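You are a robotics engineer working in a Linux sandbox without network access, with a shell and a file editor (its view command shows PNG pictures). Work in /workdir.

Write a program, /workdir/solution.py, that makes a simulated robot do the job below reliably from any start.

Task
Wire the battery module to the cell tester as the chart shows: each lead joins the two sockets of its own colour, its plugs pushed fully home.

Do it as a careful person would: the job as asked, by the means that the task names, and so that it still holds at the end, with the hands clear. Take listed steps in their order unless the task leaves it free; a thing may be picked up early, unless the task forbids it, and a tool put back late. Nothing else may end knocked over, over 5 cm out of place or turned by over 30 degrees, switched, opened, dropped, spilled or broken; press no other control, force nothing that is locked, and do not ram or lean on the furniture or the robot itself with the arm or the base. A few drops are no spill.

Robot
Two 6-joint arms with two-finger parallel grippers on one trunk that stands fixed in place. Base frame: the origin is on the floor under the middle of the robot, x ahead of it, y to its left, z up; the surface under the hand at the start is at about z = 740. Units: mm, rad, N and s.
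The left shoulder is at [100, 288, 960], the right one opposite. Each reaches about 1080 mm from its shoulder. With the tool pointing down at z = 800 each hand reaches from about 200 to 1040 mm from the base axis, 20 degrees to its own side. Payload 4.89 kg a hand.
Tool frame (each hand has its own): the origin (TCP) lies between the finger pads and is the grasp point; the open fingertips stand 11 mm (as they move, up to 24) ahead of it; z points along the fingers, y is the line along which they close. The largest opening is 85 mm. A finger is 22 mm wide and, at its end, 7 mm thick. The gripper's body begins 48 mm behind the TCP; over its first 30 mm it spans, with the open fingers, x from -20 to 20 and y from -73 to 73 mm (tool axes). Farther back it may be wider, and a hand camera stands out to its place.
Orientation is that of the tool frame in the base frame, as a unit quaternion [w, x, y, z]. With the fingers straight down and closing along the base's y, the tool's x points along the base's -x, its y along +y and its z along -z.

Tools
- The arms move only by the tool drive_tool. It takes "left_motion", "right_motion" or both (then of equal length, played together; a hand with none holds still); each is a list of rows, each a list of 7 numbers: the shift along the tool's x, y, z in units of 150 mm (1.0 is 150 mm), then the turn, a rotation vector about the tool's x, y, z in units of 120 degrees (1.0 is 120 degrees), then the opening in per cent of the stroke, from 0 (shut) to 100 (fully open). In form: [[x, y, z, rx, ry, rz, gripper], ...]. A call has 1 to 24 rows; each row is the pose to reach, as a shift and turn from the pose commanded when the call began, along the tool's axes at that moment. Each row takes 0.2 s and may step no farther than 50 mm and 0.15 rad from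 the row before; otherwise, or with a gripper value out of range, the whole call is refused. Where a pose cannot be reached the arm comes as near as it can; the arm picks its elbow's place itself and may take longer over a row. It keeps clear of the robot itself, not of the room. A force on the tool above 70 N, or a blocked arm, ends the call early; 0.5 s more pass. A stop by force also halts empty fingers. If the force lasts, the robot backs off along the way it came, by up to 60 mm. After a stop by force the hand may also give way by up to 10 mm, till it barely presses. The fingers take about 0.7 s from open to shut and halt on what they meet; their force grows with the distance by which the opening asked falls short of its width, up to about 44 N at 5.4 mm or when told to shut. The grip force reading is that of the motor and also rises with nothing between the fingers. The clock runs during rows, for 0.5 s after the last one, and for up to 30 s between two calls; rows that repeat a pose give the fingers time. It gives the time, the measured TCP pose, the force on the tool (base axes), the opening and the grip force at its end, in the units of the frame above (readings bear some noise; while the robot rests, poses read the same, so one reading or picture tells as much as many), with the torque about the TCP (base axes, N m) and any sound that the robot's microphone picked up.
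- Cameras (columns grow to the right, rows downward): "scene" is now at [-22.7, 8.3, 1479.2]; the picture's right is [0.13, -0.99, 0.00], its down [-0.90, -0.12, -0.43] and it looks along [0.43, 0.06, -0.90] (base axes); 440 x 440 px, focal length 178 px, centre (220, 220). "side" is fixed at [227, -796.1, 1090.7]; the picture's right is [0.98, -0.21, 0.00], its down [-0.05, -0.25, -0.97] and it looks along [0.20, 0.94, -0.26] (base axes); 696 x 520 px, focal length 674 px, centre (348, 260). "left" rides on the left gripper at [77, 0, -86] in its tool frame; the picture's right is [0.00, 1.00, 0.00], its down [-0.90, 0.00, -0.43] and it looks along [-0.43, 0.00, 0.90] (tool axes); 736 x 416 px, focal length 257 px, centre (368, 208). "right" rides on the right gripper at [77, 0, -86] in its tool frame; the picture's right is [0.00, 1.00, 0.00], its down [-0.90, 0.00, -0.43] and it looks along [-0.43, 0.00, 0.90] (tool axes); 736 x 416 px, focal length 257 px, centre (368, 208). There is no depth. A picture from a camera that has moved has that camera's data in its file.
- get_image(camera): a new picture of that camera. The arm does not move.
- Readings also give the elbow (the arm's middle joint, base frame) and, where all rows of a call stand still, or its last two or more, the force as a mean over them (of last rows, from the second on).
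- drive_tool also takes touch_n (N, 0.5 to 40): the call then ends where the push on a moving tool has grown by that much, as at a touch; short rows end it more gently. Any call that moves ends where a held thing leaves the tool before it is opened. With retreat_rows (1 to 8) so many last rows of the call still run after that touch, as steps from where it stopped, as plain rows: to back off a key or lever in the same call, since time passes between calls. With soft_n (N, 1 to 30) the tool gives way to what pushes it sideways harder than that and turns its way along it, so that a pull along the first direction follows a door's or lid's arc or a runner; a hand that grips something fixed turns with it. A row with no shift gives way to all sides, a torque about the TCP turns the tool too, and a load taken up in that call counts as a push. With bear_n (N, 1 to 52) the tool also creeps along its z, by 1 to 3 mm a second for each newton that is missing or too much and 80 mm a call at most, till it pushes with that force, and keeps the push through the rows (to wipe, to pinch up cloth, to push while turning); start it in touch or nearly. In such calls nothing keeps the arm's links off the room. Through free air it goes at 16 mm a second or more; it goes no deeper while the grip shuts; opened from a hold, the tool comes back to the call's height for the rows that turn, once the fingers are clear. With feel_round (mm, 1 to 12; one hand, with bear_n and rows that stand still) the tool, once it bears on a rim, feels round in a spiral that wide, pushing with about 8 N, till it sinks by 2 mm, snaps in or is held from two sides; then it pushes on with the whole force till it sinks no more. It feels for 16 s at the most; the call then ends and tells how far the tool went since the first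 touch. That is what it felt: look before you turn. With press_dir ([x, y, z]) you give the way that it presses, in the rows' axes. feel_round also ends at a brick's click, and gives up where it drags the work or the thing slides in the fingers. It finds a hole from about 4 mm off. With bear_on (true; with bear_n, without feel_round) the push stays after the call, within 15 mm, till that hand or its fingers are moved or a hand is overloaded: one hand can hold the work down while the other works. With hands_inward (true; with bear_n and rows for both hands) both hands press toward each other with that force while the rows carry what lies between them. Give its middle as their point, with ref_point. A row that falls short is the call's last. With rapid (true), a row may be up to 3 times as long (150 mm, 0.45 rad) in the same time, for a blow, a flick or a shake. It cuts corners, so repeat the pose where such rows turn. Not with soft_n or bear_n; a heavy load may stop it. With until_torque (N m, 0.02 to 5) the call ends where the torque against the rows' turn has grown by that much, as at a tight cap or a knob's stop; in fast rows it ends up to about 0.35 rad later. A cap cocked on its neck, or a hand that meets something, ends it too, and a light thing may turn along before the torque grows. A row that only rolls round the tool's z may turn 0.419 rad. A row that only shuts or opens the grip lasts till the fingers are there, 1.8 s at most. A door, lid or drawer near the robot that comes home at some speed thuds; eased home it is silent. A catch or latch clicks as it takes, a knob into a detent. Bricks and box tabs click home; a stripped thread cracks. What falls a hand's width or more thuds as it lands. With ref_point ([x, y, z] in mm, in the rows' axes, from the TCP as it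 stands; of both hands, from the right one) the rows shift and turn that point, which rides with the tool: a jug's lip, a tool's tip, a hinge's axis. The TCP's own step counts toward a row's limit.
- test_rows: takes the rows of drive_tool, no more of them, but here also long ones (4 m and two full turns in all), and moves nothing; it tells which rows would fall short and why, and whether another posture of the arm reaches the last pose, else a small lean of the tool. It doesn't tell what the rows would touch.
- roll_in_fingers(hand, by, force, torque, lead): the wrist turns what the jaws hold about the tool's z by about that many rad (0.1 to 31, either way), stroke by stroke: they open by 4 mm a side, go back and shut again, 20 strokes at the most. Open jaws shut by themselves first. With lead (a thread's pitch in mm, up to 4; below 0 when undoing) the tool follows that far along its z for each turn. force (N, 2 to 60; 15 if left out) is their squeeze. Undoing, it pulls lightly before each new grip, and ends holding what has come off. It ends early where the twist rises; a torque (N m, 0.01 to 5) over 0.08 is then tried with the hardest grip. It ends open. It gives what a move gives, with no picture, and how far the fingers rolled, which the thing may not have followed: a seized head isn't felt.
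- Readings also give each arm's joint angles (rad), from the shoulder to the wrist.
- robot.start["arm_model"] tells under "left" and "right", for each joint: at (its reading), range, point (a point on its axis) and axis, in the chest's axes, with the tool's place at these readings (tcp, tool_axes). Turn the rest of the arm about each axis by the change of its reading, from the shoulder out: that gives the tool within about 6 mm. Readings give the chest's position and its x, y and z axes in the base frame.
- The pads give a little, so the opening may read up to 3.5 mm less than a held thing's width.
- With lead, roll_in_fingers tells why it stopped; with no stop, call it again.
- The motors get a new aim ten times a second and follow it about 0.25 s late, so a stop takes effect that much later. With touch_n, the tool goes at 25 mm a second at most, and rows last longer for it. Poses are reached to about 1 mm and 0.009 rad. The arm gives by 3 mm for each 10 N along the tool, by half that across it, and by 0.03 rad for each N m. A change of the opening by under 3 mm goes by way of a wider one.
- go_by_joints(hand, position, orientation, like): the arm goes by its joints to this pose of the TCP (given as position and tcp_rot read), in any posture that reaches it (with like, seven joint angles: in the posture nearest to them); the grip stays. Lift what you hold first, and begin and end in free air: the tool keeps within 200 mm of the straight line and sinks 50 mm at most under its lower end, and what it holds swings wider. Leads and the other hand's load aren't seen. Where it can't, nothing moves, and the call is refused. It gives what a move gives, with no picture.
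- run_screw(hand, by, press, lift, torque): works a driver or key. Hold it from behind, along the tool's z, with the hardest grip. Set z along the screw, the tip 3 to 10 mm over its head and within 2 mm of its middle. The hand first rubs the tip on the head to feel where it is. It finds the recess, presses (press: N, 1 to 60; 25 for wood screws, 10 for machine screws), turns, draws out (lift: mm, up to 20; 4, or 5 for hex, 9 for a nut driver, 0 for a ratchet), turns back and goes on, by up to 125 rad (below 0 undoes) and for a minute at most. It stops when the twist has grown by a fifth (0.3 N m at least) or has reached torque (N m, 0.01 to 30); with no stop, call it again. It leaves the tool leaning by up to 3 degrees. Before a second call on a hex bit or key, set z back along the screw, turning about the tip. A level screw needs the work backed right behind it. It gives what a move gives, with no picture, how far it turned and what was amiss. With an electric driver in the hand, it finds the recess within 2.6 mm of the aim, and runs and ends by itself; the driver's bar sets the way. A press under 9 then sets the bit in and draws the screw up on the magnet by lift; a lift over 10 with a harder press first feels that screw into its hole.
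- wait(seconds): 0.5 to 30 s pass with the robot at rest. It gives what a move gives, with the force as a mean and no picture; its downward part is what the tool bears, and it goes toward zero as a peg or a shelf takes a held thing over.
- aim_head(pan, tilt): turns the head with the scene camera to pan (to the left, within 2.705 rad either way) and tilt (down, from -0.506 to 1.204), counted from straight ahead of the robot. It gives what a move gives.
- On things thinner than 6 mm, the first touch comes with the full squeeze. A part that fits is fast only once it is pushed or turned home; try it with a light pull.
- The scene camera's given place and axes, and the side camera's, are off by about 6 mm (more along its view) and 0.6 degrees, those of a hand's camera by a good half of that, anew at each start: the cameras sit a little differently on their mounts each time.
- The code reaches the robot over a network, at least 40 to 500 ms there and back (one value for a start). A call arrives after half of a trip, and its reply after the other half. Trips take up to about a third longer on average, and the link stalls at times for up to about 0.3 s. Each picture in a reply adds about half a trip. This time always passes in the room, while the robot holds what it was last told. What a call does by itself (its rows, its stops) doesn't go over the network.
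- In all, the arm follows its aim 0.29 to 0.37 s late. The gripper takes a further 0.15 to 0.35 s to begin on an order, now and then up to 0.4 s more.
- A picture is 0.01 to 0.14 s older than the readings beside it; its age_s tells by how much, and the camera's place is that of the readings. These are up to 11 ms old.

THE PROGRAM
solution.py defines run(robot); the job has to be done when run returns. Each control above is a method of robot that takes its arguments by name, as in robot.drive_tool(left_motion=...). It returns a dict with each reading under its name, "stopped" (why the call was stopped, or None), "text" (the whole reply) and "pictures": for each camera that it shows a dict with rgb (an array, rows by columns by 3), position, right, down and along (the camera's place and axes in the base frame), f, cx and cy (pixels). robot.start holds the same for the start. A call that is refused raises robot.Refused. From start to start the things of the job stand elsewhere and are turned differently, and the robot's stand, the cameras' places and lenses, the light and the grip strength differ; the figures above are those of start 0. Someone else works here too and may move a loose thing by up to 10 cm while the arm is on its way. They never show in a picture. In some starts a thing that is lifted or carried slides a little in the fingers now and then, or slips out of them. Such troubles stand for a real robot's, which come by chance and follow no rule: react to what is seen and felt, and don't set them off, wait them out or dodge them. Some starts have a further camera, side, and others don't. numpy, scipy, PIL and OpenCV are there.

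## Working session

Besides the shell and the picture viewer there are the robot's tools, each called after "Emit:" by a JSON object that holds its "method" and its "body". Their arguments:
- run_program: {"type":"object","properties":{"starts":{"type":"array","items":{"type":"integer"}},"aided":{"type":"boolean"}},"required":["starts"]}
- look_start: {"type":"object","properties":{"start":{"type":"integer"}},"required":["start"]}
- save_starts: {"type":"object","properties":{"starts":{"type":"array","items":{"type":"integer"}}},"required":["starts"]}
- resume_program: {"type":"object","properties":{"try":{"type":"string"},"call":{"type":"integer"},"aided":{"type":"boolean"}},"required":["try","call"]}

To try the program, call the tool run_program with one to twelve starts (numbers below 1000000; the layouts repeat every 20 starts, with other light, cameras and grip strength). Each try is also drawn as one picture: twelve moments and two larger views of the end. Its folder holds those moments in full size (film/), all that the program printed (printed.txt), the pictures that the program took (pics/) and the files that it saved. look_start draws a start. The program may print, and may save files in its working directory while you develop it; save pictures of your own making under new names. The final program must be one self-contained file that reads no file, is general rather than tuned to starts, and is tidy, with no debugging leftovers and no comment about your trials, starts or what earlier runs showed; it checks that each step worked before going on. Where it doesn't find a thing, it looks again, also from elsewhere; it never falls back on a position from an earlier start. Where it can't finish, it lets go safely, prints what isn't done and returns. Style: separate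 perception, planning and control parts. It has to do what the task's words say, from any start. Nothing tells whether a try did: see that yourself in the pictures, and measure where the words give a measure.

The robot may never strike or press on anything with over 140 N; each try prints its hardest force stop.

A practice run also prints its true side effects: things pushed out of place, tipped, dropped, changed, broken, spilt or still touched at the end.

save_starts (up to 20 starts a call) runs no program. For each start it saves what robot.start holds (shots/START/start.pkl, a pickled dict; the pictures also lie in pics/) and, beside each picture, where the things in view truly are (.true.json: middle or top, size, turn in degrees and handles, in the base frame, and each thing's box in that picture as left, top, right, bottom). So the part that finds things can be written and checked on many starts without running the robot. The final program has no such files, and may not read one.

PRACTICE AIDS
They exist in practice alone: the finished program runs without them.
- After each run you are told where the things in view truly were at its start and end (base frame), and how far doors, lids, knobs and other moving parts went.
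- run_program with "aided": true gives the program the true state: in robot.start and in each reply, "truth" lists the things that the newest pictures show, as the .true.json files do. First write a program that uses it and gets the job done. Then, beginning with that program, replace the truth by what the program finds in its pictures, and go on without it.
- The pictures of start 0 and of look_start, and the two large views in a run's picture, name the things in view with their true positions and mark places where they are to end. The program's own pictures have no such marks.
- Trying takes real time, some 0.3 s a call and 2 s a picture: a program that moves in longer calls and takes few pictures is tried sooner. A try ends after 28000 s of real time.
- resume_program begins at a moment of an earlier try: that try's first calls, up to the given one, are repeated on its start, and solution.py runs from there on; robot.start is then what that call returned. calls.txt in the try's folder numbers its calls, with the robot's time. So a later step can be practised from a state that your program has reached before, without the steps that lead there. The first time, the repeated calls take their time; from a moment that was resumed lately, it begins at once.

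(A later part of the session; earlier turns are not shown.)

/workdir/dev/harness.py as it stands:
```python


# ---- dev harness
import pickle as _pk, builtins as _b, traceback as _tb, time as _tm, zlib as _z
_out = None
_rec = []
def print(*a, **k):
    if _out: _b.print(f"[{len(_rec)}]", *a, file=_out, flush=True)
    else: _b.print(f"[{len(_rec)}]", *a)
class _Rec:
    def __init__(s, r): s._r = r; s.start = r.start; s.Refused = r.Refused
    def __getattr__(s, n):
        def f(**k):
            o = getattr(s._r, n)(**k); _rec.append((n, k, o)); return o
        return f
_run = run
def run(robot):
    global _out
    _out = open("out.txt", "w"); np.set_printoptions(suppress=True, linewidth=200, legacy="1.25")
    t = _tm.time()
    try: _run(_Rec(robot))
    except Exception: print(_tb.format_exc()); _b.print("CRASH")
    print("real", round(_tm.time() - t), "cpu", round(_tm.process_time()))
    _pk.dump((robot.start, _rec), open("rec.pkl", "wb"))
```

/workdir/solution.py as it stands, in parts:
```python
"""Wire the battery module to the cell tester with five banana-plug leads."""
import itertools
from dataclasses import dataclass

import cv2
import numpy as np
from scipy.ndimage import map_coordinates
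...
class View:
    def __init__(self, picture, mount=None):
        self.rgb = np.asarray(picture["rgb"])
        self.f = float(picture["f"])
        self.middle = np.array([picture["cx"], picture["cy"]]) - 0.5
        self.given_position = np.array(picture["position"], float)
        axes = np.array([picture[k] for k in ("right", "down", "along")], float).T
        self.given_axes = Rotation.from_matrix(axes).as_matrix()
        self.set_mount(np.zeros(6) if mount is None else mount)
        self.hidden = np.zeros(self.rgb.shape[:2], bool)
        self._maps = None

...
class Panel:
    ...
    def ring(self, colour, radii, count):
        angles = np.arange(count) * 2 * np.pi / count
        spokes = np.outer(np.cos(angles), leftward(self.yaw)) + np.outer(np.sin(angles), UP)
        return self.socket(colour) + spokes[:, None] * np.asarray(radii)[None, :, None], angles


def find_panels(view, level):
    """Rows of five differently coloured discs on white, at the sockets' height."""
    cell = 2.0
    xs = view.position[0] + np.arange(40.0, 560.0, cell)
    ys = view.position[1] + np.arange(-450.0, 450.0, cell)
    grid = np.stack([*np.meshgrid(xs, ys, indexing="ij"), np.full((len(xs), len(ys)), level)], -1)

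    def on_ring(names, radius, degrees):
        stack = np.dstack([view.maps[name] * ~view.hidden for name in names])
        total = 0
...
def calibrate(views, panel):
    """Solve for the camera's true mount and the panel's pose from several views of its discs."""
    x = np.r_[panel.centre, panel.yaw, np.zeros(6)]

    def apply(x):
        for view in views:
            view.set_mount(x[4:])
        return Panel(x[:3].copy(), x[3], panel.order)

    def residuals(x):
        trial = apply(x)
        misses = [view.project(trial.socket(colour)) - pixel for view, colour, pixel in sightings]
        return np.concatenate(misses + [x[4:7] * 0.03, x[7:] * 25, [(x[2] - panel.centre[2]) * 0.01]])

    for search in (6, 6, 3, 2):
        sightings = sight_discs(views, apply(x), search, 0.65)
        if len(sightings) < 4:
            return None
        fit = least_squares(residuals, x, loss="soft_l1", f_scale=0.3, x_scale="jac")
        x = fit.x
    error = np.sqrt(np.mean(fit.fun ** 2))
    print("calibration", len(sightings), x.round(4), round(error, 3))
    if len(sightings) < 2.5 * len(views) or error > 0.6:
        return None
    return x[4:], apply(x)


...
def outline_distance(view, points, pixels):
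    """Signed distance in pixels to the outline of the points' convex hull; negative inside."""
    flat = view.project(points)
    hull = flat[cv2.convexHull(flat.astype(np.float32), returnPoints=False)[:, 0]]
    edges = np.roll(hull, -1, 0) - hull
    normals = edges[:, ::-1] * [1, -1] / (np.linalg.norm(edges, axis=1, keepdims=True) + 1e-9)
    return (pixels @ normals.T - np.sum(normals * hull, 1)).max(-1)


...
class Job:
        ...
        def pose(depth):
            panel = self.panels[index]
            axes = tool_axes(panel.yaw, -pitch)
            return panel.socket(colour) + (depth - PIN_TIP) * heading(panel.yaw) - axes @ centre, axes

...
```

View /workdir/dev/a.png

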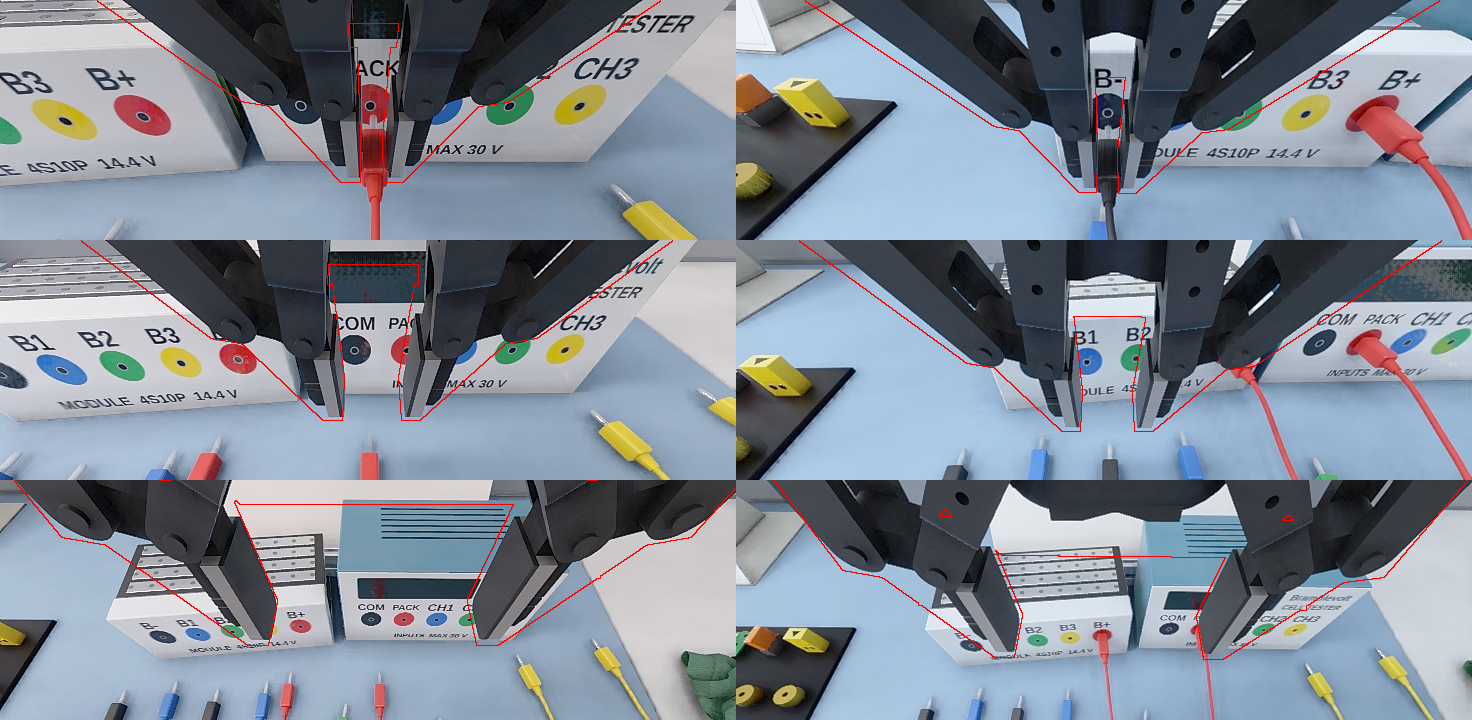

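```bash
cd /workdir && cp -r src dev/src_v1 && cat > src/p1.py <<'E'
"""Wire the battery module to the cell tester with five banana-plug leads.

The hand cameras are calibrated on the socket rows. Then, lead by lead, the bench is surveyed from
three places, plugs that lie under finished cables are drawn out by their own cable, and each plug
is picked up, pushed home and looked at. Lengths are in mm, angles in rad, forces in N.
"""
import itertools
from dataclasses import dataclass, replace
from functools import cached_property

import cv2
import numpy as np
from scipy.ndimage import map_coordinates
from scipy.optimize import least_squares
from scipy.sparse.csgraph import dijkstra
from scipy.spatial import cKDTree
from scipy.spatial.transform import Rotation

COLOURS = ("black", "blue", "green", "yellow", "red")
DEVICES = ("module", "tester")
UP = np.array([0.0, 0.0, 1.0])
BENCH_Z = 740.0

SOCKET_HEIGHT = 45.0
SOCKET_PITCH = 40.0
DISC_RADIUS = 12.5
DEVICE_SIZE = np.array([120.0, 230.0, 115.0])

# Places along a plug, from the middle of its body toward the pin.
BODY_HALF = np.array([14.0, 6.0, 6.0])
PIN_TIP = 33.5
RELIEF_END = -25.0
HOME_DEPTH = 19.0
LEAD_LENGTH = 400.0

FINGER_REACH = 23.9
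FINGER_HALF_WIDTH = 11.0


# ------------------------------------------------------------------------------------------------
# Geometry
# ------------------------------------------------------------------------------------------------

def heading(yaw):
    return np.array([np.cos(yaw), np.sin(yaw), 0.0])


def leftward(yaw):
    return np.array([-np.sin(yaw), np.cos(yaw), 0.0])


def level_axes(yaw):
    return np.column_stack([heading(yaw), leftward(yaw), UP])


def tool_axes(yaw=0.0, tilt=0.0, roll=0.0):
    """Fingers down and leaning toward the heading by tilt, with the camera on the near side."""
    return Rotation.from_euler("ZXY", [yaw, roll, -tilt]).as_matrix() @ np.diag([-1.0, 1.0, -1.0])


def bearing(vector):
    return float(np.arctan2(vector[1], vector[0]))


def wrap(angle):
    return (angle + np.pi) % (2 * np.pi) - np.pi


def ramp(x, zero, one):
    return np.clip((x - zero) / (one - zero), 0.0, 1.0)


def lattice(*ranges):
    return np.stack(np.meshgrid(*ranges, indexing="ij"), -1)


def circle(count):
    angles = np.arange(count) * 2 * np.pi / count
    return np.column_stack([np.cos(angles), np.sin(angles)])


# ------------------------------------------------------------------------------------------------
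# Perception: pictures
# ------------------------------------------------------------------------------------------------

def sample(image, pixels):
    if image.ndim == 2:
        return map_coordinates(image, [pixels[..., 1], pixels[..., 0]], order=1, mode="nearest")
    return np.stack([sample(image[..., k], pixels) for k in range(image.shape[2])], -1)


def disc_kernel(radius):
    return cv2.getStructuringElement(cv2.MORPH_ELLIPSE, (2 * radius + 1, 2 * radius + 1))


def colour_maps(smooth):
    """For each pixel, from 0 to 1, how well it matches each lead colour, white and the blue mat."""
    hue, saturation, value = cv2.split(cv2.cvtColor(smooth / 255, cv2.COLOR_RGB2HSV))
    matlike = (abs(hue - 210) < 25) & (saturation > 0.12) & (saturation < 0.6) & (value > 0.25)
    mat = np.median(smooth[matlike], 0) if matlike.sum() > 500 else np.array([100.0, 130.0, 160.0])
    r, g, b = cv2.split((smooth + 4) / (mat + 4).astype(np.float32))

    def hued(middle, width, pale):
        off = abs((hue - middle + 180) % 360 - 180)
        return (ramp(off, width + 8, width - 8) * ramp(saturation, pale - 0.1, pale + 0.1)
                * ramp(value, 0.06, 0.14))

    maps = {"red": hued(355, 25, 0.36), "yellow": hued(54, 22, 0.33), "green": hued(140, 32, 0.3)}
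    maps["blue"] = hued(221, 18, 0.4) * ramp(g / b, 0.9, 0.78) * ramp(b, 0.3, 0.45)
    chroma = (smooth.max(2) - smooth.min(2)) / float(max(mat[2] - mat[0], 30.0))
    maps["black"] = ramp(b, 0.7, 0.45) * ramp(chroma, 0.65, 0.35)
    maps["white"] = ramp(saturation, 0.36, 0.24) * ramp(r, 0.6, 0.85)
    maps["mat"] = (ramp(abs(hue - 210), 45, 30) * ramp(saturation, 0.06, 0.12) * ramp(r / b, 1.4, 1.3)
                   * (1 - maps["blue"]) * (1 - maps["black"]))
    return maps


class View:
    """A hand camera's picture with its pose. mount: the camera's shift and turn in its own axes."""

    def __init__(self, picture, mount=None):
        self.smooth = cv2.GaussianBlur(np.asarray(picture["rgb"], np.float32), (0, 0), 0.7)
        self.size = np.array(self.smooth.shape[1::-1])
        self.f = float(picture["f"])
        self.middle = np.array([picture["cx"], picture["cy"]]) - 0.5
        self.given_position = np.array(picture["position"], float)
        axes = np.array([picture[k] for k in ("right", "down", "along")], float).T
        self.given_axes = Rotation.from_matrix(axes).as_matrix()
        self.set_mount(np.zeros(6) if mount is None else mount)
        self.hidden = np.zeros(self.smooth.shape[:2], bool)

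    def set_mount(self, mount):
        self.position = self.given_position + self.given_axes @ mount[:3]
        self.axes = self.given_axes @ Rotation.from_rotvec(mount[3:]).as_matrix()

    def hide(self, points):
        """Disregard what the convex hull of these points covers."""
        mask = np.zeros(self.hidden.shape, np.uint8)
        outline = cv2.convexHull(self.project(points).astype(np.float32))
        cv2.fillConvexPoly(mask, np.round(outline).astype(np.int32), 1)
        self.hidden = self.hidden | (cv2.dilate(mask, disc_kernel(1)) > 0)

    def hide_gripper(self, tcp, tool, gap):
        pad, tip = gap / 2, 24.0 - 13.0 * (gap / 85.0) ** 2
        parts = ((11.5, (pad, tip), (pad + 8, tip), (pad, tip - 45), (pad + 17, tip - 38)),
                 (19.5, (pad + 3, tip - 40), (pad + 13, tip - 40), (8, -66), (22, -66)),
                 (14.0, (pad + 22, tip - 45), (pad + 31, tip - 47), (66, -64), (20, -64)),
                 (20.0, (0, -55), (24, -55), (0, -70), (40, -70)))
        for (half_width, *profile), sign in itertools.product(parts, (-1, 1)):
            corners = [[x, sign * y, z] for x in (-half_width, half_width) for y, z in profile]
            self.hide(tcp + np.array(corners) @ tool.T)

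    @cached_property
    def maps(self):
        return colour_maps(self.smooth)

    @cached_property
    def colours(self):
        return np.dstack([self.maps[colour] for colour in COLOURS])

    def depth(self, points):
        return (np.asarray(points) - self.position) @ self.axes[:, 2]

    def project(self, points):
        local = (np.asarray(points) - self.position) @ self.axes
        return self.middle + self.f * local[..., :2] / np.maximum(local[..., 2:], 1.0)

    def at_height(self, pixels, z):
        flat = (np.asarray(pixels, float) - self.middle) / self.f
        rays = np.concatenate([flat, np.ones_like(flat[..., :1])], -1) @ self.axes.T
        return self.position + rays * ((z - self.position[2]) / np.minimum(rays[..., 2], -0.05))[..., None]

    def read(self, image, points):
        """The image's values where the points appear, and which of the points are in sight."""
        pixels = np.round(self.project(points)).astype(int)
        column, row = np.moveaxis(np.clip(pixels, 0, self.size - 1), -1, 0)
        seen = (column == pixels[..., 0]) & (row == pixels[..., 1]) & ~self.hidden[row, column]
        return image[row, column], seen


# ------------------------------------------------------------------------------------------------
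# Perception: socket rows
# ------------------------------------------------------------------------------------------------

@dataclass
class Panel:
    """A device's front: its middle socket, the way a plug goes in, and the colours from the left."""
    centre: np.ndarray
    yaw: float
    order: tuple

    def socket(self, colour):
        return self.centre + (2 - self.order.index(colour)) * SOCKET_PITCH * leftward(self.yaw)

    def on_face(self, colour, offsets):
        """Points on the front, given to the left of and above a socket."""
        return self.socket(colour) + offsets @ level_axes(self.yaw).T[1:]

    def covers(self, points, margin):
        """Which points lie in the device, grown by a margin."""
        ahead, aside, above = np.moveaxis((points - self.centre) @ level_axes(self.yaw), -1, 0)
        depth, width, height = DEVICE_SIZE
        return ((ahead > -margin) & (ahead < depth + margin) & (abs(aside) < width / 2 + margin)
                & (above < height - SOCKET_HEIGHT + margin))


def find_panels(view, level):
    """Rows of five differently coloured discs on white, at the sockets' height."""
    cell = 2.0
    grid = lattice(view.position[0] + np.arange(40.0, 560.0, cell),
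                   view.position[1] + np.arange(-450.0, 450.0, cell), [level])[:, :, 0]

    def on_ring(name, radius, degrees):
        image = (view.maps[name] * ~view.hidden).astype(np.float32)
        rings = [view.project(grid + radius * np.array([0, np.cos(a), np.sin(a)])) for a in np.radians(degrees)]
        return np.mean([cv2.remap(image, ring.astype(np.float32), None, cv2.INTER_LINEAR) for ring in rings], 0)

    def row_match(image, yaw):
        shifts = [k * SOCKET_PITCH / cell * leftward(yaw) for k in range(-2, 3)]
        return sum(cv2.warpAffine(image, np.array([[1, 0, s[1]], [0, 1, s[0]]]), image.shape[1::-1])
                   for s in shifts)

    discs = np.dstack([on_ring(colour, 9.5, range(0, 360, 45)) for colour in COLOURS])
    discs *= on_ring("white", 16.0, [-45, -10, 25, 155, 190, 225])[..., None]
    yaws = np.radians(np.arange(-36, 37, 2))
    rows = np.array([row_match(discs.max(2), yaw) for yaw in yaws])
    panels = []
    for _ in range(4):
        k, i, j = np.unravel_index(rows.argmax(), rows.shape)
        rows[:, np.linalg.norm(grid - grid[i, j], axis=-1) < 170] = 0
        sockets = grid[i, j] + np.outer(2 - np.arange(5), SOCKET_PITCH * leftward(yaws[k]))
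        match = sample(discs, ((sockets - grid[0, 0]) / cell)[:, 1::-1])
        order = max(itertools.permutations(range(5)), key=lambda p: match[range(5), p].sum())
        if match[range(5), order].min() > 0.25 and match[range(5), order].mean() > 0.45:
            panels.append(Panel(grid[i, j].copy(), yaws[k], tuple(COLOURS[c] for c in order)))
    return panels


def locate_disc(view, panel, colour, search, least):
    """Pixel of a socket's middle, from the rim of its disc; None if too little of the rim shows."""
    spokes = circle(72)
    radii = np.arange(DISC_RADIUS - search - 1.5, DISC_RADIUS + search + 1.5, 0.1)
    points = panel.on_face(colour, spokes[:, None] * radii[:, None])
    own, in_sight = view.read(view.maps[colour], points)
    seen = in_sight.all(1)
    good = seen & (own[:, 0] > 0.4)
    if good.mean() < least:
        return None
    shades = sample(view.smooth, view.project(points))
    disc, ends = np.median(shades[good, 0], 0), shades[seen, -1]
    face = np.median(ends[ends.min(1) >= np.median(ends.min(1))], 0)
    if face.min() < disc.min() + 15:
        return None
    share = (shades - disc) @ (face - disc) / np.sum((face - disc) ** 2)
    first, spoke = np.argmax(share > 0.5, 1), np.arange(len(spokes))
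    good &= (first > 0) & (share[spoke, np.minimum(first + 12, len(radii) - 1)] > 0.7)
    if good.mean() < least:
        return None
    low, high = share[spoke, first - 1][good], share[spoke, first][good]
    rim = spokes[good] * (radii[first[good]] - 0.1 * (high - 0.5) / (high - low))[:, None]
    fit = least_squares(lambda c: np.r_[np.hypot(*(rim - c[:2]).T) - c[2], c[2] - DISC_RADIUS],
                        [0, 0, DISC_RADIUS], loss="cauchy", f_scale=0.25)
    if np.sum(abs(fit.fun) < 0.45) < least * len(spokes) or abs(fit.x[2] - DISC_RADIUS) > 1.2:
        return None
    return view.project(panel.on_face(colour, fit.x[:2]))


def sight_discs(views, panel, search, least):
    sightings = [(view, colour, locate_disc(view, panel, colour, search, least))
                 for view in views for colour in COLOURS]
    return [s for s in sightings if s[2] is not None]


def disc_misses(panel, sightings):
    return np.concatenate([view.project(panel.socket(colour)) - pixel for view, colour, pixel in sightings])


def calibrate(views, panel):
    """The camera's true mount and the panel's pose from several views of its discs, or None."""
    def apply(x):
        for view in views:
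            view.set_mount(x[4:])
        return Panel(x[:3].copy(), x[3], panel.order)

    def residuals(x):
        return np.r_[disc_misses(apply(x), sightings), x[4:7] * 0.03, x[7:] * 25, (x[2] - panel.centre[2]) * 0.01]

    x = np.r_[panel.centre, panel.yaw, np.zeros(6)]
    for search in (6, 6, 3, 2):
        sightings = sight_discs(views, apply(x), search, 0.65)
        if len(sightings) < 4:
            return None
        fit = least_squares(residuals, x, loss="soft_l1", f_scale=0.3, x_scale="jac")
        x = fit.x
    print("calibration", len(sightings), x.round(4), np.sqrt(np.mean(fit.fun ** 2)).round(3))  # dev
    if len(sightings) < 3 * len(views) or np.sqrt(np.mean(fit.fun ** 2)) > 0.5:
        return None
    return x[4:], apply(x)


def track_panel(views, panel):
    """The panel's pose as these views show it; None if its discs aren't near where they were."""
    def shifted(x):
        return Panel(panel.centre + [x[0], x[1], 0], panel.yaw + x[2], panel.order)

    x = np.zeros(3)
    for search in (5, 5, 2):
        sightings = sight_discs(views, shifted(x), search, 0.36)
        if not sightings:
            return None
        fit = least_squares(lambda x: np.r_[disc_misses(shifted(x), sightings), x * [0.05, 0.05, 8]], x,
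                            loss="soft_l1", f_scale=0.3, x_scale=[1, 1, 0.02])
        x = fit.x
    enough = len({colour for _, colour, _ in sightings}) >= 2
    return shifted(x) if enough and np.median(abs(fit.fun)) < 0.8 else None


def follow_panel(views, panel):
    """Like track_panel, but searches the pictures if the device has been moved."""
    found = track_panel(views, panel)
    for view in views:
        if found is None:
            alike = [p for p in find_panels(view, panel.centre[2]) if p.order == panel.order]
            if alike:
                found = track_panel(views, min(alike, key=lambda p: np.linalg.norm(p.centre - panel.centre)))
    return found
E
cat > src/p2.py <<'E'


# ------------------------------------------------------------------------------------------------
# Perception: plugs and cables
# ------------------------------------------------------------------------------------------------

@dataclass
class Plug:
    """A plug's pose; its first axis points to the pin. misfit is near 0 for a clear sighting."""
    colour: str
    centre: np.ndarray
    axes: np.ndarray
    misfit: float = 0.0

    @property
    def yaw(self):
        return bearing(self.axes[:, 0])

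    @property
    def pitch(self):
        return float(np.arcsin(self.axes[2, 0]))

    def point(self, along):
        return self.centre + along * self.axes[:, 0]

    def place(self, part):
        return self.centre + part @ self.axes.T

    def moved(self, step):
        turn = Rotation.from_rotvec(step[3:]).as_matrix()
        return Plug(self.colour, self.centre + self.axes @ step[:3], self.axes @ turn)


def rounded_box(half, radius):
    signs = np.array(list(itertools.product((-1, 1), repeat=3)))
    bulges = np.vstack([np.eye(3), (1 - np.eye(3)) / np.sqrt(2)])
    return np.vstack([signs * (half - radius + radius * bulge) for bulge in bulges])


def turned_part(*stations):
    return np.array([[along, *(radius * spoke)] for along, radius in stations for spoke in circle(12)])


BODY = rounded_box(BODY_HALF, 1.2)
RELIEF = turned_part((-BODY_HALF[0], 4.5), (RELIEF_END, 2.6))
STUB = turned_part((RELIEF_END, 1.8), (RELIEF_END - 14, 1.8))

# How far a fit may shift a plug along, across and up, and roll, pitch and yaw it.
ANY_POSE = (50, 50, 50, 0.15, 1, 2)
ON_BENCH = (50, 50, 0, 0, 0, 2)
LENGTHWISE = (20, 1, 0, 0, 0, 0)


def outline_distance(view, points, pixels):
    """Signed distance in pixels to the outline of the points' convex hull; negative inside."""
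    flat = view.project(points)
    hull = flat[cv2.convexHull(flat.astype(np.float32), returnPoints=False)[:, 0]]
    edges = np.roll(hull, -1, 0) - hull
    normals = edges[:, ::-1] * [1, -1] / (np.linalg.norm(edges, axis=1, keepdims=True) + 1e-9)
    return (pixels @ normals.T - np.sum(normals * hull, 1)).max(-1)


def plug_distance(view, plug, pixels, parts=(BODY, RELIEF, STUB)):
    return np.min([outline_distance(view, plug.place(part), pixels) for part in parts], 0)


def plug_cover(view, plug, pixels):
    return 0.5 - 0.5 * np.tanh(plug_distance(view, plug, pixels) / 1.2)


def plug_evidence(view, plug, margin):
    """The pixels round a plug, how much each has its colour, and how much each counts."""
    reach = margin * view.f / max(view.depth(plug.centre), 40.0)
    flat = view.project(plug.place(np.vstack([BODY, RELIEF])))
    low, high = np.clip([flat.min(0) - reach, flat.max(0) + reach + 1], 0, view.size).astype(int)
    pixels = lattice(np.arange(low[0], high[0]), np.arange(low[1], high[1])).reshape(-1, 2)
    pixels = pixels[~view.hidden[pixels[:, 1], pixels[:, 0]]]
    pixels = pixels[plug_distance(view, plug, pixels, (BODY, RELIEF)) < reach]
    shades = view.colours[pixels[:, 1], pixels[:, 0]]
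    own = shades[:, COLOURS.index(plug.colour)]
    foreign = shades[:, [colour != plug.colour for colour in COLOURS]].max(1, initial=0)
    return pixels, own, 1 - 0.8 * foreign * (1 - own)


def fit_plug(views, plug, spread, margins=(6.0, 3.5)):
    """Fit a plug's outline to its colour in the views; None if it is out of sight."""
    spread = np.asarray(spread, float)
    free = spread > 0
    step = np.zeros(6)

    def residuals(x):
        step[free] = x
        trial = plug.moved(step)
        misses = [(plug_cover(view, trial, pixels) - own) * weight for view, pixels, own, weight in evidence]
        return np.concatenate(misses + [x / spread[free]])

    for margin in margins:
        evidence = [(view, *plug_evidence(view, plug.moved(step), margin)) for view in views]
        evidence = [e for e in evidence if len(e[1]) > 80]
        if not evidence:
            return None
        scale = np.array([1, 1, 1, 0.05, 0.05, 0.05])[free]
        step[free] = least_squares(residuals, step[free], x_scale=scale, max_nfev=12, ftol=1e-3).x
    found = plug.moved(step)
    wrong = area = 0.0
    for view, pixels, own, weight in evidence:
        cover = plug_cover(view, found, pixels)
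        wrong += np.sum(((cover - own) * weight) ** 2)
        area += np.sum(cover * weight ** 2)
    return replace(found, misfit=(wrong + 3) / (area + 3))


def pin_contrast(views, plug):
    """How much greyer than the blue mat beside it the place of the pin is."""
    def greyness(view, aside):
        line = plug.place(lattice(np.arange(22.0, 32.0, 1.5), [aside], [0.0]).reshape(-1, 3))
        r, _, b = (sample(view.smooth, view.project(line)) + 5).T
        return np.median(np.log(r / b))

    return np.median([max(greyness(view, aside) for aside in (-1, 0, 1)) - min(greyness(view, -5), greyness(view, 5))
                      for view in views])


def seated_plug(panel, colour, depth=HOME_DEPTH):
    """A plug whose tip is that far inside its socket."""
    return Plug(colour, panel.socket(colour) + (depth - PIN_TIP) * heading(panel.yaw), level_axes(panel.yaw))


def plug_depth(views, panel, colour):
    """How far the plug in a socket is pushed in; None if there is none."""
    masks = [view.hidden for view in views]
    for view in views:
        view.hide(panel.on_face(colour, (DISC_RADIUS + 1.5) * circle(24)))
    fits = [fit_plug(views, seated_plug(panel, colour, depth), LENGTHWISE) for depth in (HOME_DEPTH, 9.0)]
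    for view, mask in zip(views, masks):
        view.hidden = mask
    plug = min((fit for fit in fits if fit is not None), key=lambda fit: fit.misfit, default=None)
    if plug is not None: print("    depth", colour, ((plug.point(PIN_TIP) - panel.socket(colour)) @ level_axes(panel.yaw)).round(1), round(plug.misfit, 2))  # dev
    if plug is None or plug.misfit > 0.4:
        return None
    return float((plug.point(PIN_TIP) - panel.socket(colour)) @ heading(panel.yaw))


class Survey:
    """What several views from different places show of the space in front of the devices."""

    def __init__(self, views, panels, bench_z):
        self.views, self.panels, self.bench_z = list(views), list(panels), bench_z
        self._clouds = {}

    def _shades(self, points):
        """By view, point and colour: the match; 1 where the view doesn't show the point."""
        shades, seen = map(np.array, zip(*(view.read(view.colours, points) for view in self.views)))
        return np.where(seen[..., None], shades, 1.0), seen

    def _match(self, points, colours):
        """High where all views but one show one of the colours, and the last some lead's colour."""
        shades, seen = self._shades(points)
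        own = np.sort(shades[..., [COLOURS.index(colour) for colour in colours]], 0)[1].max(-1)
        return np.minimum(own, shades.max(-1).min(0)), seen.sum(0)

    def occupied(self, points, colours=COLOURS):
        return self._match(points, colours)[0] > 0.5

    def on_mat(self, points):
        """Which points are over bare mat."""
        points = points * (1 - UP) + self.bench_z * UP
        return np.max([np.multiply(*view.read(view.maps["mat"], points)) for view in self.views], 0) > 0.5

    def cloud(self, colour):
        """Points of a lead in space, and its half thickness at each."""
        if colour not in self._clouds:
            points, radii = map(np.concatenate, zip(*(self._triangulate(view, colour) for view in self.views[:3])))
            _, kept = np.unique(np.round(points / 2.5), axis=0, return_index=True)
            self._clouds[colour] = points[kept], radii[kept]
        return self._clouds[colour]

    def _triangulate(self, view, colour):
        own = ((view.maps[colour] > 0.4) & ~view.hidden).astype(np.uint8)
        bridged = cv2.morphologyEx(own, cv2.MORPH_CLOSE, disc_kernel(3)) & (view.colours.max(2) > 0.3)
        inset = cv2.distanceTransform(own | bridged, cv2.DIST_L2, 5)
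        rows, columns = np.nonzero(own & (inset >= cv2.dilate(inset, disc_kernel(1)) - 0.5))
        pixels = np.column_stack([columns, rows])
        scale = view.depth(view.at_height(np.moveaxis(np.indices(own.shape)[::-1], 0, -1), self.bench_z)) / view.f
        bulky = cv2.dilate((inset * scale > 13).astype(np.uint8), disc_kernel(20))
        pixels = pixels[(bulky[rows, columns] == 0) & (scale[rows, columns] < 2.2)]
        heights = self.bench_z + np.arange(-9.0, 66.0, 1.5)[:, None]
        shades, seen = self._shades(view.at_height(pixels, heights))
        shades = np.maximum(shades[..., COLOURS.index(colour)], 0.3 * shades.max(-1))
        score = np.where(seen, shades, 0.5).prod(0) * (seen.sum(0) > 1)
        score = cv2.GaussianBlur(score, (1, 5), 0) if len(pixels) else score
        weights = score ** 2 * (score > 0.6 * score.max(0)) * (abs(heights - heights[score.argmax(0), 0]) < 24)
        z = (weights * heights).sum(0) / (weights.sum(0) + 1e-9)
        points = view.at_height(pixels, z)
        good = (score.max(0) > 0.25) & (z > self.bench_z - 4)
        good &= ~np.any([panel.covers(points, 7.0) for panel in self.panels], 0)
        return points[good], ((inset - 0.5)[pixels[:, 1], pixels[:, 0]] * view.depth(points) / view.f)[good]

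    def loose_plugs(self, colour):
        """The plugs of a colour that are in no socket, the clearest first."""
        points, radii = self.cloud(colour)
        thick = radii > 3.6
        for panel in self.panels:
            thick &= np.linalg.norm(points - seated_plug(panel, colour).centre, axis=1) > 22
        plugs = []
        for _ in range(10):
            if thick.sum() < 3:
                break
            seed = points[thick][radii[thick].argmax()]
            for _ in range(2):
                seed = points[thick & (np.linalg.norm(points - seed, axis=1) < 20)].mean(0)
            distances = np.linalg.norm(points - seed, axis=1)
            if np.sum(thick & (distances < 20)) >= 3:
                plugs.append(self._plug_at(colour, seed, points[distances < 30]))
            thick &= distances > 20
        kept = []
        for plug in sorted((p for p in plugs if p is not None), key=lambda p: p.misfit):
            if plug.misfit < 0.45 and all(np.linalg.norm(plug.centre - other.centre) > 11 for other in kept):
                kept.append(plug)
        return kept

    def _plug_at(self, colour, centre, points):
        axis = np.linalg.svd(points - points.mean(0), full_matrices=False)[2][0]
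        fits = []
        for pin in (axis, -axis):
            axes = Rotation.from_euler("ZY", [bearing(pin), -np.arcsin(pin[2])]).as_matrix()
            fit = fit_plug(self.views, Plug(colour, centre + 2 * pin, axes), ANY_POSE)
            if fit is not None and fit.centre[2] > self.bench_z:
                fits.append(replace(fit, misfit=fit.misfit + 0.08 * ramp(pin_contrast(self.views, fit), 0.14, 0.04)))
        return min(fits, key=lambda fit: fit.misfit, default=None)

    def trace(self, plug):
        """Points of a plug's cable and how far along it each one lies, the nearest first."""
        points = np.vstack([plug.point(RELIEF_END), self.cloud(plug.colour)[0]])
        tree = cKDTree(points)
        links = tree.sparse_distance_matrix(tree, 40.0, output_type="coo_matrix").tocsr()
        links.data += 0.02 * np.maximum(links.data - 6, 0) ** 2
        along = dijkstra(links, indices=0) - RELIEF_END
        order = [k for k in np.argsort(along)
                 if along[k] < LEAD_LENGTH and np.linalg.norm(points[k] - plug.centre) > 24]
        return points[order], along[order]
E
cat > src/p3.py <<'E'


# ------------------------------------------------------------------------------------------------
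# Planning
# ------------------------------------------------------------------------------------------------

GRASP_TILT = np.radians(12)
PLUG_OPENING = 20.0
CABLE_OPENING = 15.0
WIDEST_YAW = np.radians(125)


@dataclass
class Hold:
    """How a plug sits in the fingers: its centre in tool axes, and the tilt that makes it level."""
    colour: str
    offset: np.ndarray
    tilt: float

    @classmethod
    def of(cls, plug, position, axes):
        pin = axes.T @ plug.axes[:, 0]
        return cls(plug.colour, axes.T @ (plug.centre - position) * [1, 0, 1], np.arctan2(pin[2], -pin[0]))

    def plug(self, position, axes):
        return Plug(self.colour, position + axes @ self.offset, axes @ tool_axes(0, self.tilt).T)

    def pose_for(self, plug):
        """The tool's pose that puts the plug level at another plug's place and yaw."""
        axes = tool_axes(plug.yaw, self.tilt)
        return plug.centre - axes @ self.offset, axes


@dataclass
class Pull:
    """Grip a cable at spot, lift it, carry it to goal while turning by turn, and lay it down."""
    spot: np.ndarray
    yaw: float
    lift: float
    goal: np.ndarray
    turn: float


class Belt:
    """The part of the bench that finished cables hang over."""

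    def __init__(self, survey, colours):
        points = []
        for colour in colours:
            sockets = np.array([panel.socket(colour) for panel in survey.panels])
            cloud = survey.cloud(colour)[0]
            near = np.linalg.norm(cloud[:, None] - sockets, axis=2).sum(1) < LEAD_LENGTH + 50
            crowd = cKDTree(cloud).query_ball_point(cloud, 10.0, return_length=True) >= 5
            points += [sockets, cloud[near & crowd]]
        self.outline = cv2.convexHull(np.vstack(points)[:, :2].astype(np.float32)) if points else None

    def clearance(self, point):
        """How far outside the belt a point is; negative inside."""
        if self.outline is None:
            return np.inf
        return -cv2.pointPolygonTest(self.outline, (float(point[0]), float(point[1])), True)


def lead_order(places, panels):
    """Leads in the middle first, before cables cover them; last the one with the longest loop."""
    middle = np.mean([panel.centre for panel in panels], 0)
    last = min(COLOURS, key=lambda c: np.linalg.norm(panels[0].socket(c) - panels[1].socket(c)))
    return sorted(COLOURS, key=lambda c: (c == last, abs(places.get(c, middle)[1] - middle[1])))


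def next_connection(plugs, devices, panels):
    """The left plug goes to the left device, so the lead doesn't twist; the longer way first."""
    pairs = zip(sorted(plugs, key=lambda p: -p.centre[1]), sorted(devices, key=lambda d: -panels[d].centre[1]))
    return max(pairs, key=lambda pair: abs((pair[0].centre - panels[pair[1]].socket(pair[0].colour))[1]))


def plug_grasp(plug, bench_z, raised=0.0):
    """The tool's pose with the fingertips astride a plug's body."""
    tilt = GRASP_TILT + plug.pitch
    axes = tool_axes(plug.yaw, tilt)
    tips = plug.point(-1.0)
    tips[2] = max(tips[2] - 3.5, bench_z + 1.3 + FINGER_HALF_WIDTH * abs(np.sin(tilt))) + raised
    return tips - FINGER_REACH * axes[:, 2], axes


def cable_grasp(spot, yaw, bench_z):
    return np.array([*spot[:2], max(spot[2] - 8.0, bench_z - 0.5) + FINGER_REACH]), tool_axes(yaw)


def hand_clears_devices(position, axes, panels):
    fingers = lattice([-11, 11], [-18, 18], [FINGER_REACH, 0])
    links = lattice([-20, 20], [-42, 0, 42], [-20, -40])
    body = lattice([-20, 20], [-66, -33, 33, 66], [-62, -80])
    wrist = np.array([[*(39 * spoke), z] for spoke in circle(12) for z in (-75, -95, -120)])
    camera = lattice([55, 100], [-46, 0, 46], [-68, -100])
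    hand = np.vstack([part.reshape(-1, 3) for part in (fingers, links, body, wrist, camera)])
    return not any(panel.covers(position + hand @ axes.T, 4.0).any() for panel in panels)


def finger_space(position, axes, opening):
    """Points that the fingers pass on their way down, and how far to the side each one lies."""
    yaw = bearing(axes[:, 1]) - np.pi / 2
    lean = axes[:, 2] @ heading(yaw)
    local = lattice(np.arange(-25.0, 26, 2), np.arange(-30.0, 31, 2), np.arange(0.0, 56, 2)).reshape(-1, 3)
    ahead, aside, above = local.T
    local = local[(abs(aside) <= opening / 2 + 8 + 0.2 * above) & (above >= lean * ahead - 1.5)
                  & (ahead <= 12 + max(-lean, 0) * above) & (ahead >= -12 - max(lean, 0) * above)]
    return position + FINGER_REACH * axes[:, 2] + local @ level_axes(yaw).T, abs(local[:, 1])


def other_colours(colour):
    return [c for c in COLOURS if c != colour]


def can_reach_plug(plug, survey):
    return (plug.misfit < 0.3 and abs(plug.yaw) < WIDEST_YAW and abs(plug.pitch) < 0.45
            and hand_clears_devices(*plug_grasp(plug, survey.bench_z), survey.panels))


def free_plug_grasp(plug, survey):
    """A grasp with nothing in the fingers' way and no cable over the plug, or None."""
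    over = lattice(np.arange(-20.0, 38, 2), np.arange(-6.0, 7, 2), np.arange(9.0, 56, 2)).reshape(-1, 3)
    over = plug.place(over[:, :1] * [1, 0, 0]) + (over * [0, 1, 1]) @ level_axes(plug.yaw).T
    covered = survey.occupied(over, other_colours(plug.colour)).sum()
    for raised in (0.0, 3.5):
        grasp = plug_grasp(plug, survey.bench_z, raised)
        points, aside = finger_space(*grasp, PLUG_OPENING)
        print("    clutter", raised, covered, survey.occupied(points[aside > 9]).sum())  # dev
        if covered + survey.occupied(points[aside > 9]).sum() < 8:
            return grasp
    return None


def cable_is_free(survey, colour, spot, yaw):
    grasp = cable_grasp(spot, yaw, survey.bench_z)
    points, _ = finger_space(*grasp, CABLE_OPENING)
    points = points[points[:, 2] > survey.bench_z + 1]
    return hand_clears_devices(*grasp, survey.panels) and survey.occupied(points, other_colours(colour)).sum() < 4


def cable_spots(survey, plug):
    """Straight, free stretches of a plug's cable: place, way to the plug and distance along."""
    points, along = survey.trace(plug)
    for distance in np.arange(42.0, 260.0, 6.0):
        stretch = abs(along - distance) < 13
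        if stretch.sum() < 7 or np.ptp(along[stretch]) < 18:
            continue
        slope, spot = np.polyfit(along[stretch] - distance, points[stretch], 1)
        scatter = (points[stretch] - spot) @ leftward(bearing(slope))
        if scatter.std() < 2.0 and np.hypot(*slope[:2]) > 0.6:
            if cable_is_free(survey, plug.colour, spot, wrap(2 * bearing(slope)) / 2):
                yield spot, bearing(-slope), distance


def place_cost(survey, belt, colour, centre, yaw):
    """How bad a place is for a plug to lie: under the belt, off the mat or on other things."""
    patch = centre + lattice(np.arange(-30.0, 40, 4), np.arange(-24.0, 25, 4), [0.0]).reshape(-1, 3) @ level_axes(yaw).T
    patch[:, 2] = survey.bench_z + 3
    inside = max(16 - belt.clearance(centre + PIN_TIP * heading(yaw)), 34 - belt.clearance(centre), 0)
    near_device = any(panel.covers(centre, 70.0) for panel in survey.panels)
    return (inside + 250 * survey.occupied(patch, other_colours(colour)).mean()
            + 150 * np.mean(~survey.on_mat(patch)) + 40 * near_device)


def within_reach_of(anchors, point, length):
    return all(np.linalg.norm((point - anchor)[:2]) < length for anchor in anchors)


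def plan_pull(survey, belt, plug, anchors, under_belt):
    """Draw a plug into the open by its cable; anchors are the sockets that hold the lead's other end."""
    spots = cable_spots(survey, plug)
    if under_belt:
        spots = sorted(spots, key=lambda s: -min(belt.clearance(s[0]), 22.0))
    for spot, yaw, distance in spots:
        turn = np.clip(yaw, -1.0, 1.0) - yaw if distance < 80 else 0.0
        turn = float(np.clip(turn, -1.6, 1.6))
        options = []
        for way, length in itertools.product(np.radians(np.arange(-90, 91, 15)), np.arange(30.0, 200.0, 15.0)):
            goal = spot - length * heading(way)
            if not within_reach_of(anchors, goal, LEAD_LENGTH - distance - 25) or goal[0] < 235:
                continue
            carried = level_axes(turn) @ (plug.centre - spot)
            trailing = bearing(carried + plug.centre - goal)
            centre = goal + np.linalg.norm(carried) * heading(trailing)
            cost = place_cost(survey, belt, plug.colour, centre, trailing) + 8 * abs(way) + 0.05 * length
            options.append((cost + max(25 - belt.clearance(goal), 0) * 3, goal))
        if options:
            goal = min(options, key=lambda option: option[0])[1]
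            grip_yaw = wrap(2 * (yaw + turn / 2)) / 2 - turn / 2
            lift = 14.0 if belt.clearance(spot) > 14 else survey.bench_z + 72 - spot[2]
            return Pull(spot, grip_yaw, lift, goal, turn)
    return None


def plan_rest(survey, belt, plug, anchors):
    """A free place on the mat near a plug, to lay it down again."""
    yaw = float(np.clip(plug.yaw, -1.0, 1.0))
    places = plug.centre + lattice(np.arange(-150.0, 31, 15), np.arange(-90.0, 91, 15), [0.0]).reshape(-1, 3)
    places = [p for p in places if p[0] > 260 and within_reach_of(anchors, p, LEAD_LENGTH - 70)] + [plug.centre]
    place = min(places, key=lambda p: place_cost(survey, belt, plug.colour, p, yaw)
                + 0.05 * np.linalg.norm(p - plug.centre))
    return Plug(plug.colour, np.array([*place[:2], survey.bench_z + BODY_HALF[2]]), level_axes(yaw))
E
cat > src/p4.py <<'E'


# ------------------------------------------------------------------------------------------------
# Control
# ------------------------------------------------------------------------------------------------

TRAVEL_HEIGHT = 905.0
CARRY_HEIGHT = 27.0


class Trouble(Exception):
    """A step didn't work; the hand lets go, backs off and looks again."""


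class Arm:
    """One arm with its gripper and camera. aim is the commanded pose, position the measured one."""

    def __init__(self, robot, side):
        self.robot, self.side = robot, side
        self.sign = 1 if side == "left" else -1
        self.mount = None
        self._read(robot.start)
        self.aim, self.aim_axes = self.position, self.axes
        self.opening = min(self.gap, 85.0) if self.gap > 14 else 0.0

    def _read(self, reply):
        self.position = np.array(reply[self.side + "_position"], float)
        w, x, y, z = reply[self.side + "_tcp_rot"]
        self.axes = Rotation.from_quat([x, y, z, w]).as_matrix()
        self.force = np.array(reply[self.side + "_force"], float)
        self.gap = float(reply[self.side + "_finger_gap"])

    def drive(self, position=None, axes=None, opening=None, step=45.0, hold=0, loaded=False, **options):
        """Go straight to a pose, by step a row; returns why the move was stopped, or None."""
        goal = self.aim if position is None else np.asarray(position, float)
        goal_axes = self.aim_axes if axes is None else axes
        self.opening = self.opening if opening is None else opening
        while True:
            shift = self.aim_axes.T @ (goal - self.aim)
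            turn = Rotation.from_matrix(self.aim_axes.T @ goal_axes).as_rotvec()
            count = int(np.ceil(max(np.linalg.norm(shift) / step, np.linalg.norm(turn) / 0.14, 1)))
            shares = np.minimum(np.arange(1, min(count + hold, 24) + 1) / count, 1.0)
            rows = [[*(shift * s / 150), *(turn * s / np.radians(120)), self.opening / 0.85] for s in shares]
            reply = self.robot.drive_tool(**{self.side + "_motion": np.array(rows).tolist()}, **options)
            self._read(reply)
            if reply["stopped"] or "bear_n" in options:
                self.aim, self.aim_axes = self.position, self.axes
                return reply["stopped"]
            self.aim = self.aim + self.aim_axes @ shift * shares[-1]
            self.aim_axes = self.aim_axes @ Rotation.from_rotvec(turn * shares[-1]).as_matrix()
            if shares[-1] == 1:
                break
        if not loaded:
            error = self.position - self.aim
            drift = Rotation.from_matrix(self.axes @ self.aim_axes.T).as_rotvec()
            if np.linalg.norm(error) > 8 or np.linalg.norm(drift) > 0.08:
                self.aim, self.aim_axes = self.position, self.axes
                return "the pose is out of reach"
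            self.aim = self.aim + 0.4 * error
            self.aim_axes = Rotation.from_rotvec(0.3 * drift).as_matrix() @ self.aim_axes
        return None

    def move(self, *pose, **options):
        stopped = self.drive(*pose, **options)
        if stopped:
            raise Trouble(stopped)

    def creep(self, position, axes=None, step=5.0):
        """A slow move that ends in Trouble if the tool meets or tugs at anything."""
        self.move(position, axes, step=step, touch_n=4.0)

    def settle_at(self, position, axes, tolerance=0.7):
        for _ in range(4):
            self.move(position, axes, step=6)
            if np.all(abs(self.position - position) < tolerance):
                break

    def grip(self, opening):
        self.drive(opening=opening, hold=1, loaded=True)

    def rise(self, height=TRAVEL_HEIGHT):
        """Go straight up, feeling for a hooked cable on the first part."""
        if self.aim[2] < 850:
            self.creep([*self.aim[:2], min(height, 850.0)], step=8)
        if self.aim[2] < height - 5:
            self.move([*self.aim[:2], height])

    def travel(self, position, axes, opening=None):
        """Go to a pose by way of a height that clears the devices."""
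        self.rise()
        yaws = [bearing(a[:, 1]) - np.pi / 2 for a in (self.aim_axes, axes)]
        above = np.array([*position[:2], max(position[2], TRAVEL_HEIGHT)])
        if abs(wrap(yaws[0]) - wrap(yaws[1])) > 2.8:
            self.move((self.aim + above) / 2, tool_axes())
        self.move(above, axes, opening=opening)
        if position[2] < TRAVEL_HEIGHT:
            self.move(position, axes, step=20)

    def park(self):
        self.rise(950.0)
        self.move([380, 540 * self.sign, 1040], tool_axes(), opening=85.0)

    def look(self):
        self._read(self.robot.wait(seconds=0.5))
        view = View(self.robot.get_image(camera=self.side)["pictures"][self.side], self.mount)
        view.hide_gripper(self.position, self.axes, self.gap)
        return view

    def holds_plug(self):
        return 9.5 < self.gap < 13.8


class Job:
    """The wiring job: what is known of the bench, and the steps that change it."""

    def __init__(self, robot):
        self.robot = robot
        self.arms = [Arm(robot, "left"), Arm(robot, "right")]
        self.arm = None
        self.panels = []
        self.bench_z = BENCH_Z
        self.places = {}
        self.seated = set()
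        self.on_top = set()

    @property
    def middle(self):
        return np.mean([panel.centre for panel in self.panels], 0)

    def use(self, arm):
        if self.arm not in (None, arm):
            self.arm.park()
        self.arm = arm

    def use_nearer_arm(self, *points):
        def effort(arm):
            farthest = max(np.hypot(point[0] - 60, point[1] - 420 * arm.sign) for point in points)
            return farthest - 110 * (arm is self.arm)

        self.use(min(self.arms, key=effort))

    # -- Looking

    def set_up(self):
        """Calibrate each hand's camera on the device on its side, and find the leads."""
        for arm in self.arms:
            arm.park()
        for arm in self.arms:
            self.use(arm)
            self.panels.append(self.calibrate_camera())
        self.bench_z = self.middle[2] - SOCKET_HEIGHT
        found = {colour: [] for colour in COLOURS}
        for arm in self.arms[::-1]:
            self.use(arm)
            survey = self.survey(self.middle[1] + 150 * arm.sign)
            for colour in COLOURS:
                found[colour] += [plug.centre for plug in survey.loose_plugs(colour)[:2] if plug.misfit < 0.2]
        self.places = {colour: np.mean(centres, 0) for colour, centres in found.items() if centres}

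    def calibrate_camera(self):
        arm = self.arm
        for x, y in itertools.product((410, 340, 480), (100, 0, 200, -100)):
            arm.travel([x, y * arm.sign, 980], tool_axes(0, 0.3), 85.0)
            panels = find_panels(arm.look(), BENCH_Z + SOCKET_HEIGHT)
            if len(panels) != 2:
                continue
            panel = max(panels, key=lambda p: arm.sign * p.centre[1])
            views = []
            for back, aside, up, *angles in ((120, 0, 150, 0, 15, 0), (90, 45, 95, -32, 20, 0),
                                             (100, 0, 80, 0, 42, 22), (90, -45, 95, 32, 20, 0),
                                             (100, 0, 80, 0, 42, -22), (75, 0, 60, 0, 20, 0),
                                             (95, 0, 110, 0, 0, 0)):
                arm.move(panel.centre + level_axes(panel.yaw) @ [-back, aside, up],
                         tool_axes(*(np.radians(angles) + [panel.yaw, 0, 0])))
                views.append(arm.look())
            solved = calibrate(views, panel)
            if solved is not None:
                arm.mount, panel = solved
                return panel
        raise Trouble("the module and the tester weren't found")

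    def survey(self, y):
        """Look at the bench round y from three places, and update the devices' poses."""
        views = []
        for back, aside, up, tilt in ((170, 55, 145, 0), (170, -55, 145, 0), (235, 0, 122, 10)):
            position = [self.middle[0] - back, y + aside * self.arm.sign, self.middle[2] + up]
            self.arm.travel(position, tool_axes(0, np.radians(tilt)), 85.0)
            views.append(self.arm.look())
        for device, panel in enumerate(self.panels):
            follow = follow_panel if abs(panel.centre[1] - y) < 200 else track_panel
            self.panels[device] = follow(views, panel) or panel
            print("  panel", device, (self.panels[device].centre - panel.centre).round(1), round(self.panels[device].yaw - panel.yaw, 3), self.panels[device] is not panel)  # dev
        return Survey(views, self.panels, self.bench_z)

    def find_ends(self, colour):
        """Survey where a lead was last seen, then elsewhere, until its loose plugs show."""
        last = np.clip(self.places.get(colour, self.middle)[1] - self.middle[1], -240, 240)
        for offset in (last, *sorted((-240, 0, 240), key=lambda offset: abs(offset - last))):
            self.use_nearer_arm(self.middle + [-150, offset, 0])
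            survey = self.survey(self.middle[1] + offset)
            plugs = survey.loose_plugs(colour)
            print("ends", colour, [(p.centre.round(), round(p.yaw, 2), round(p.pitch, 2), round(p.misfit, 2)) for p in plugs])  # dev
            wanted = len(self.open_devices(colour))
            if len(plugs) >= wanted:
                self.places[colour] = np.mean([plug.centre for plug in plugs[:wanted]], 0)
                return survey, plugs[:wanted]
        raise Trouble(f"a {colour} plug wasn't found")

    def open_devices(self, colour):
        return [device for device in (0, 1) if (colour, device) not in self.seated]

    def anchors(self, colour):
        return [panel.socket(colour) for device, panel in enumerate(self.panels) if (colour, device) in self.seated]

    # -- Handling cables and plugs

    def draw_out(self, survey, belt, plug):
        """Move a plug that can't be picked into the open, by its cable."""
        pull = plan_pull(survey, belt, plug, self.anchors(plug.colour), plug.colour not in self.on_top)
        print("pull", plug.centre.round(), round(belt.clearance(plug.centre)) if belt.outline is not None else None, pull)  # dev
        if pull is None:
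            raise Trouble(f"the {plug.colour} cable has no free stretch")
        self.use_nearer_arm(pull.spot, pull.goal)
        arm = self.arm
        position, axes = cable_grasp(pull.spot, pull.yaw, self.bench_z)
        arm.travel([*position[:2], self.bench_z + 100], axes, CABLE_OPENING)
        survey.views.append(arm.look())
        if not cable_is_free(survey, plug.colour, pull.spot, pull.yaw):
            raise Trouble("something lies beside the cable")
        arm.move(position + 8 * UP, axes, step=12)
        if arm.drive(position, axes, step=2, touch_n=3.0, loaded=True):
            arm.move(arm.aim + 0.5 * UP, loaded=True)
        arm.grip(0.0)
        print("  cable", arm.gap, (arm.position - position).round(1), arm.force)  # dev
        arm.look()  # dev
        if not 1.2 < arm.gap < 5.0:
            raise Trouble("the fingers missed the cable")
        arm.creep(arm.aim + pull.lift * UP)
        arm.creep([*pull.goal[:2], arm.aim[2]], tool_axes(pull.yaw + pull.turn))
        arm.drive([*pull.goal[:2], self.bench_z + FINGER_REACH + 3], step=6, touch_n=3.0)
        arm.grip(CABLE_OPENING)
        arm.rise()

    def pick(self, survey, plug):
        """Grip a plug where it lies; None if a closer look shows something in the way."""
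        arm = self.arm
        position, axes = plug_grasp(plug, self.bench_z)
        arm.travel([*position[:2], self.bench_z + 100], axes, PLUG_OPENING)
        near = arm.look()
        survey.views.append(near)
        lying = Plug(plug.colour, np.array([*plug.centre[:2], self.bench_z + BODY_HALF[2]]), level_axes(plug.yaw))
        free, lying = fit_plug(survey.views, plug, ANY_POSE), fit_plug([near], lying, ON_BENCH)
        if free is None or lying is None:
            raise Trouble("the plug is out of sight")
        flat = free.centre[2] - lying.centre[2] < 2.0 and abs(free.pitch) < 0.09
        seen = lying if flat else fit_plug([near], free, (1, 1, 0, 0, 0, 0))
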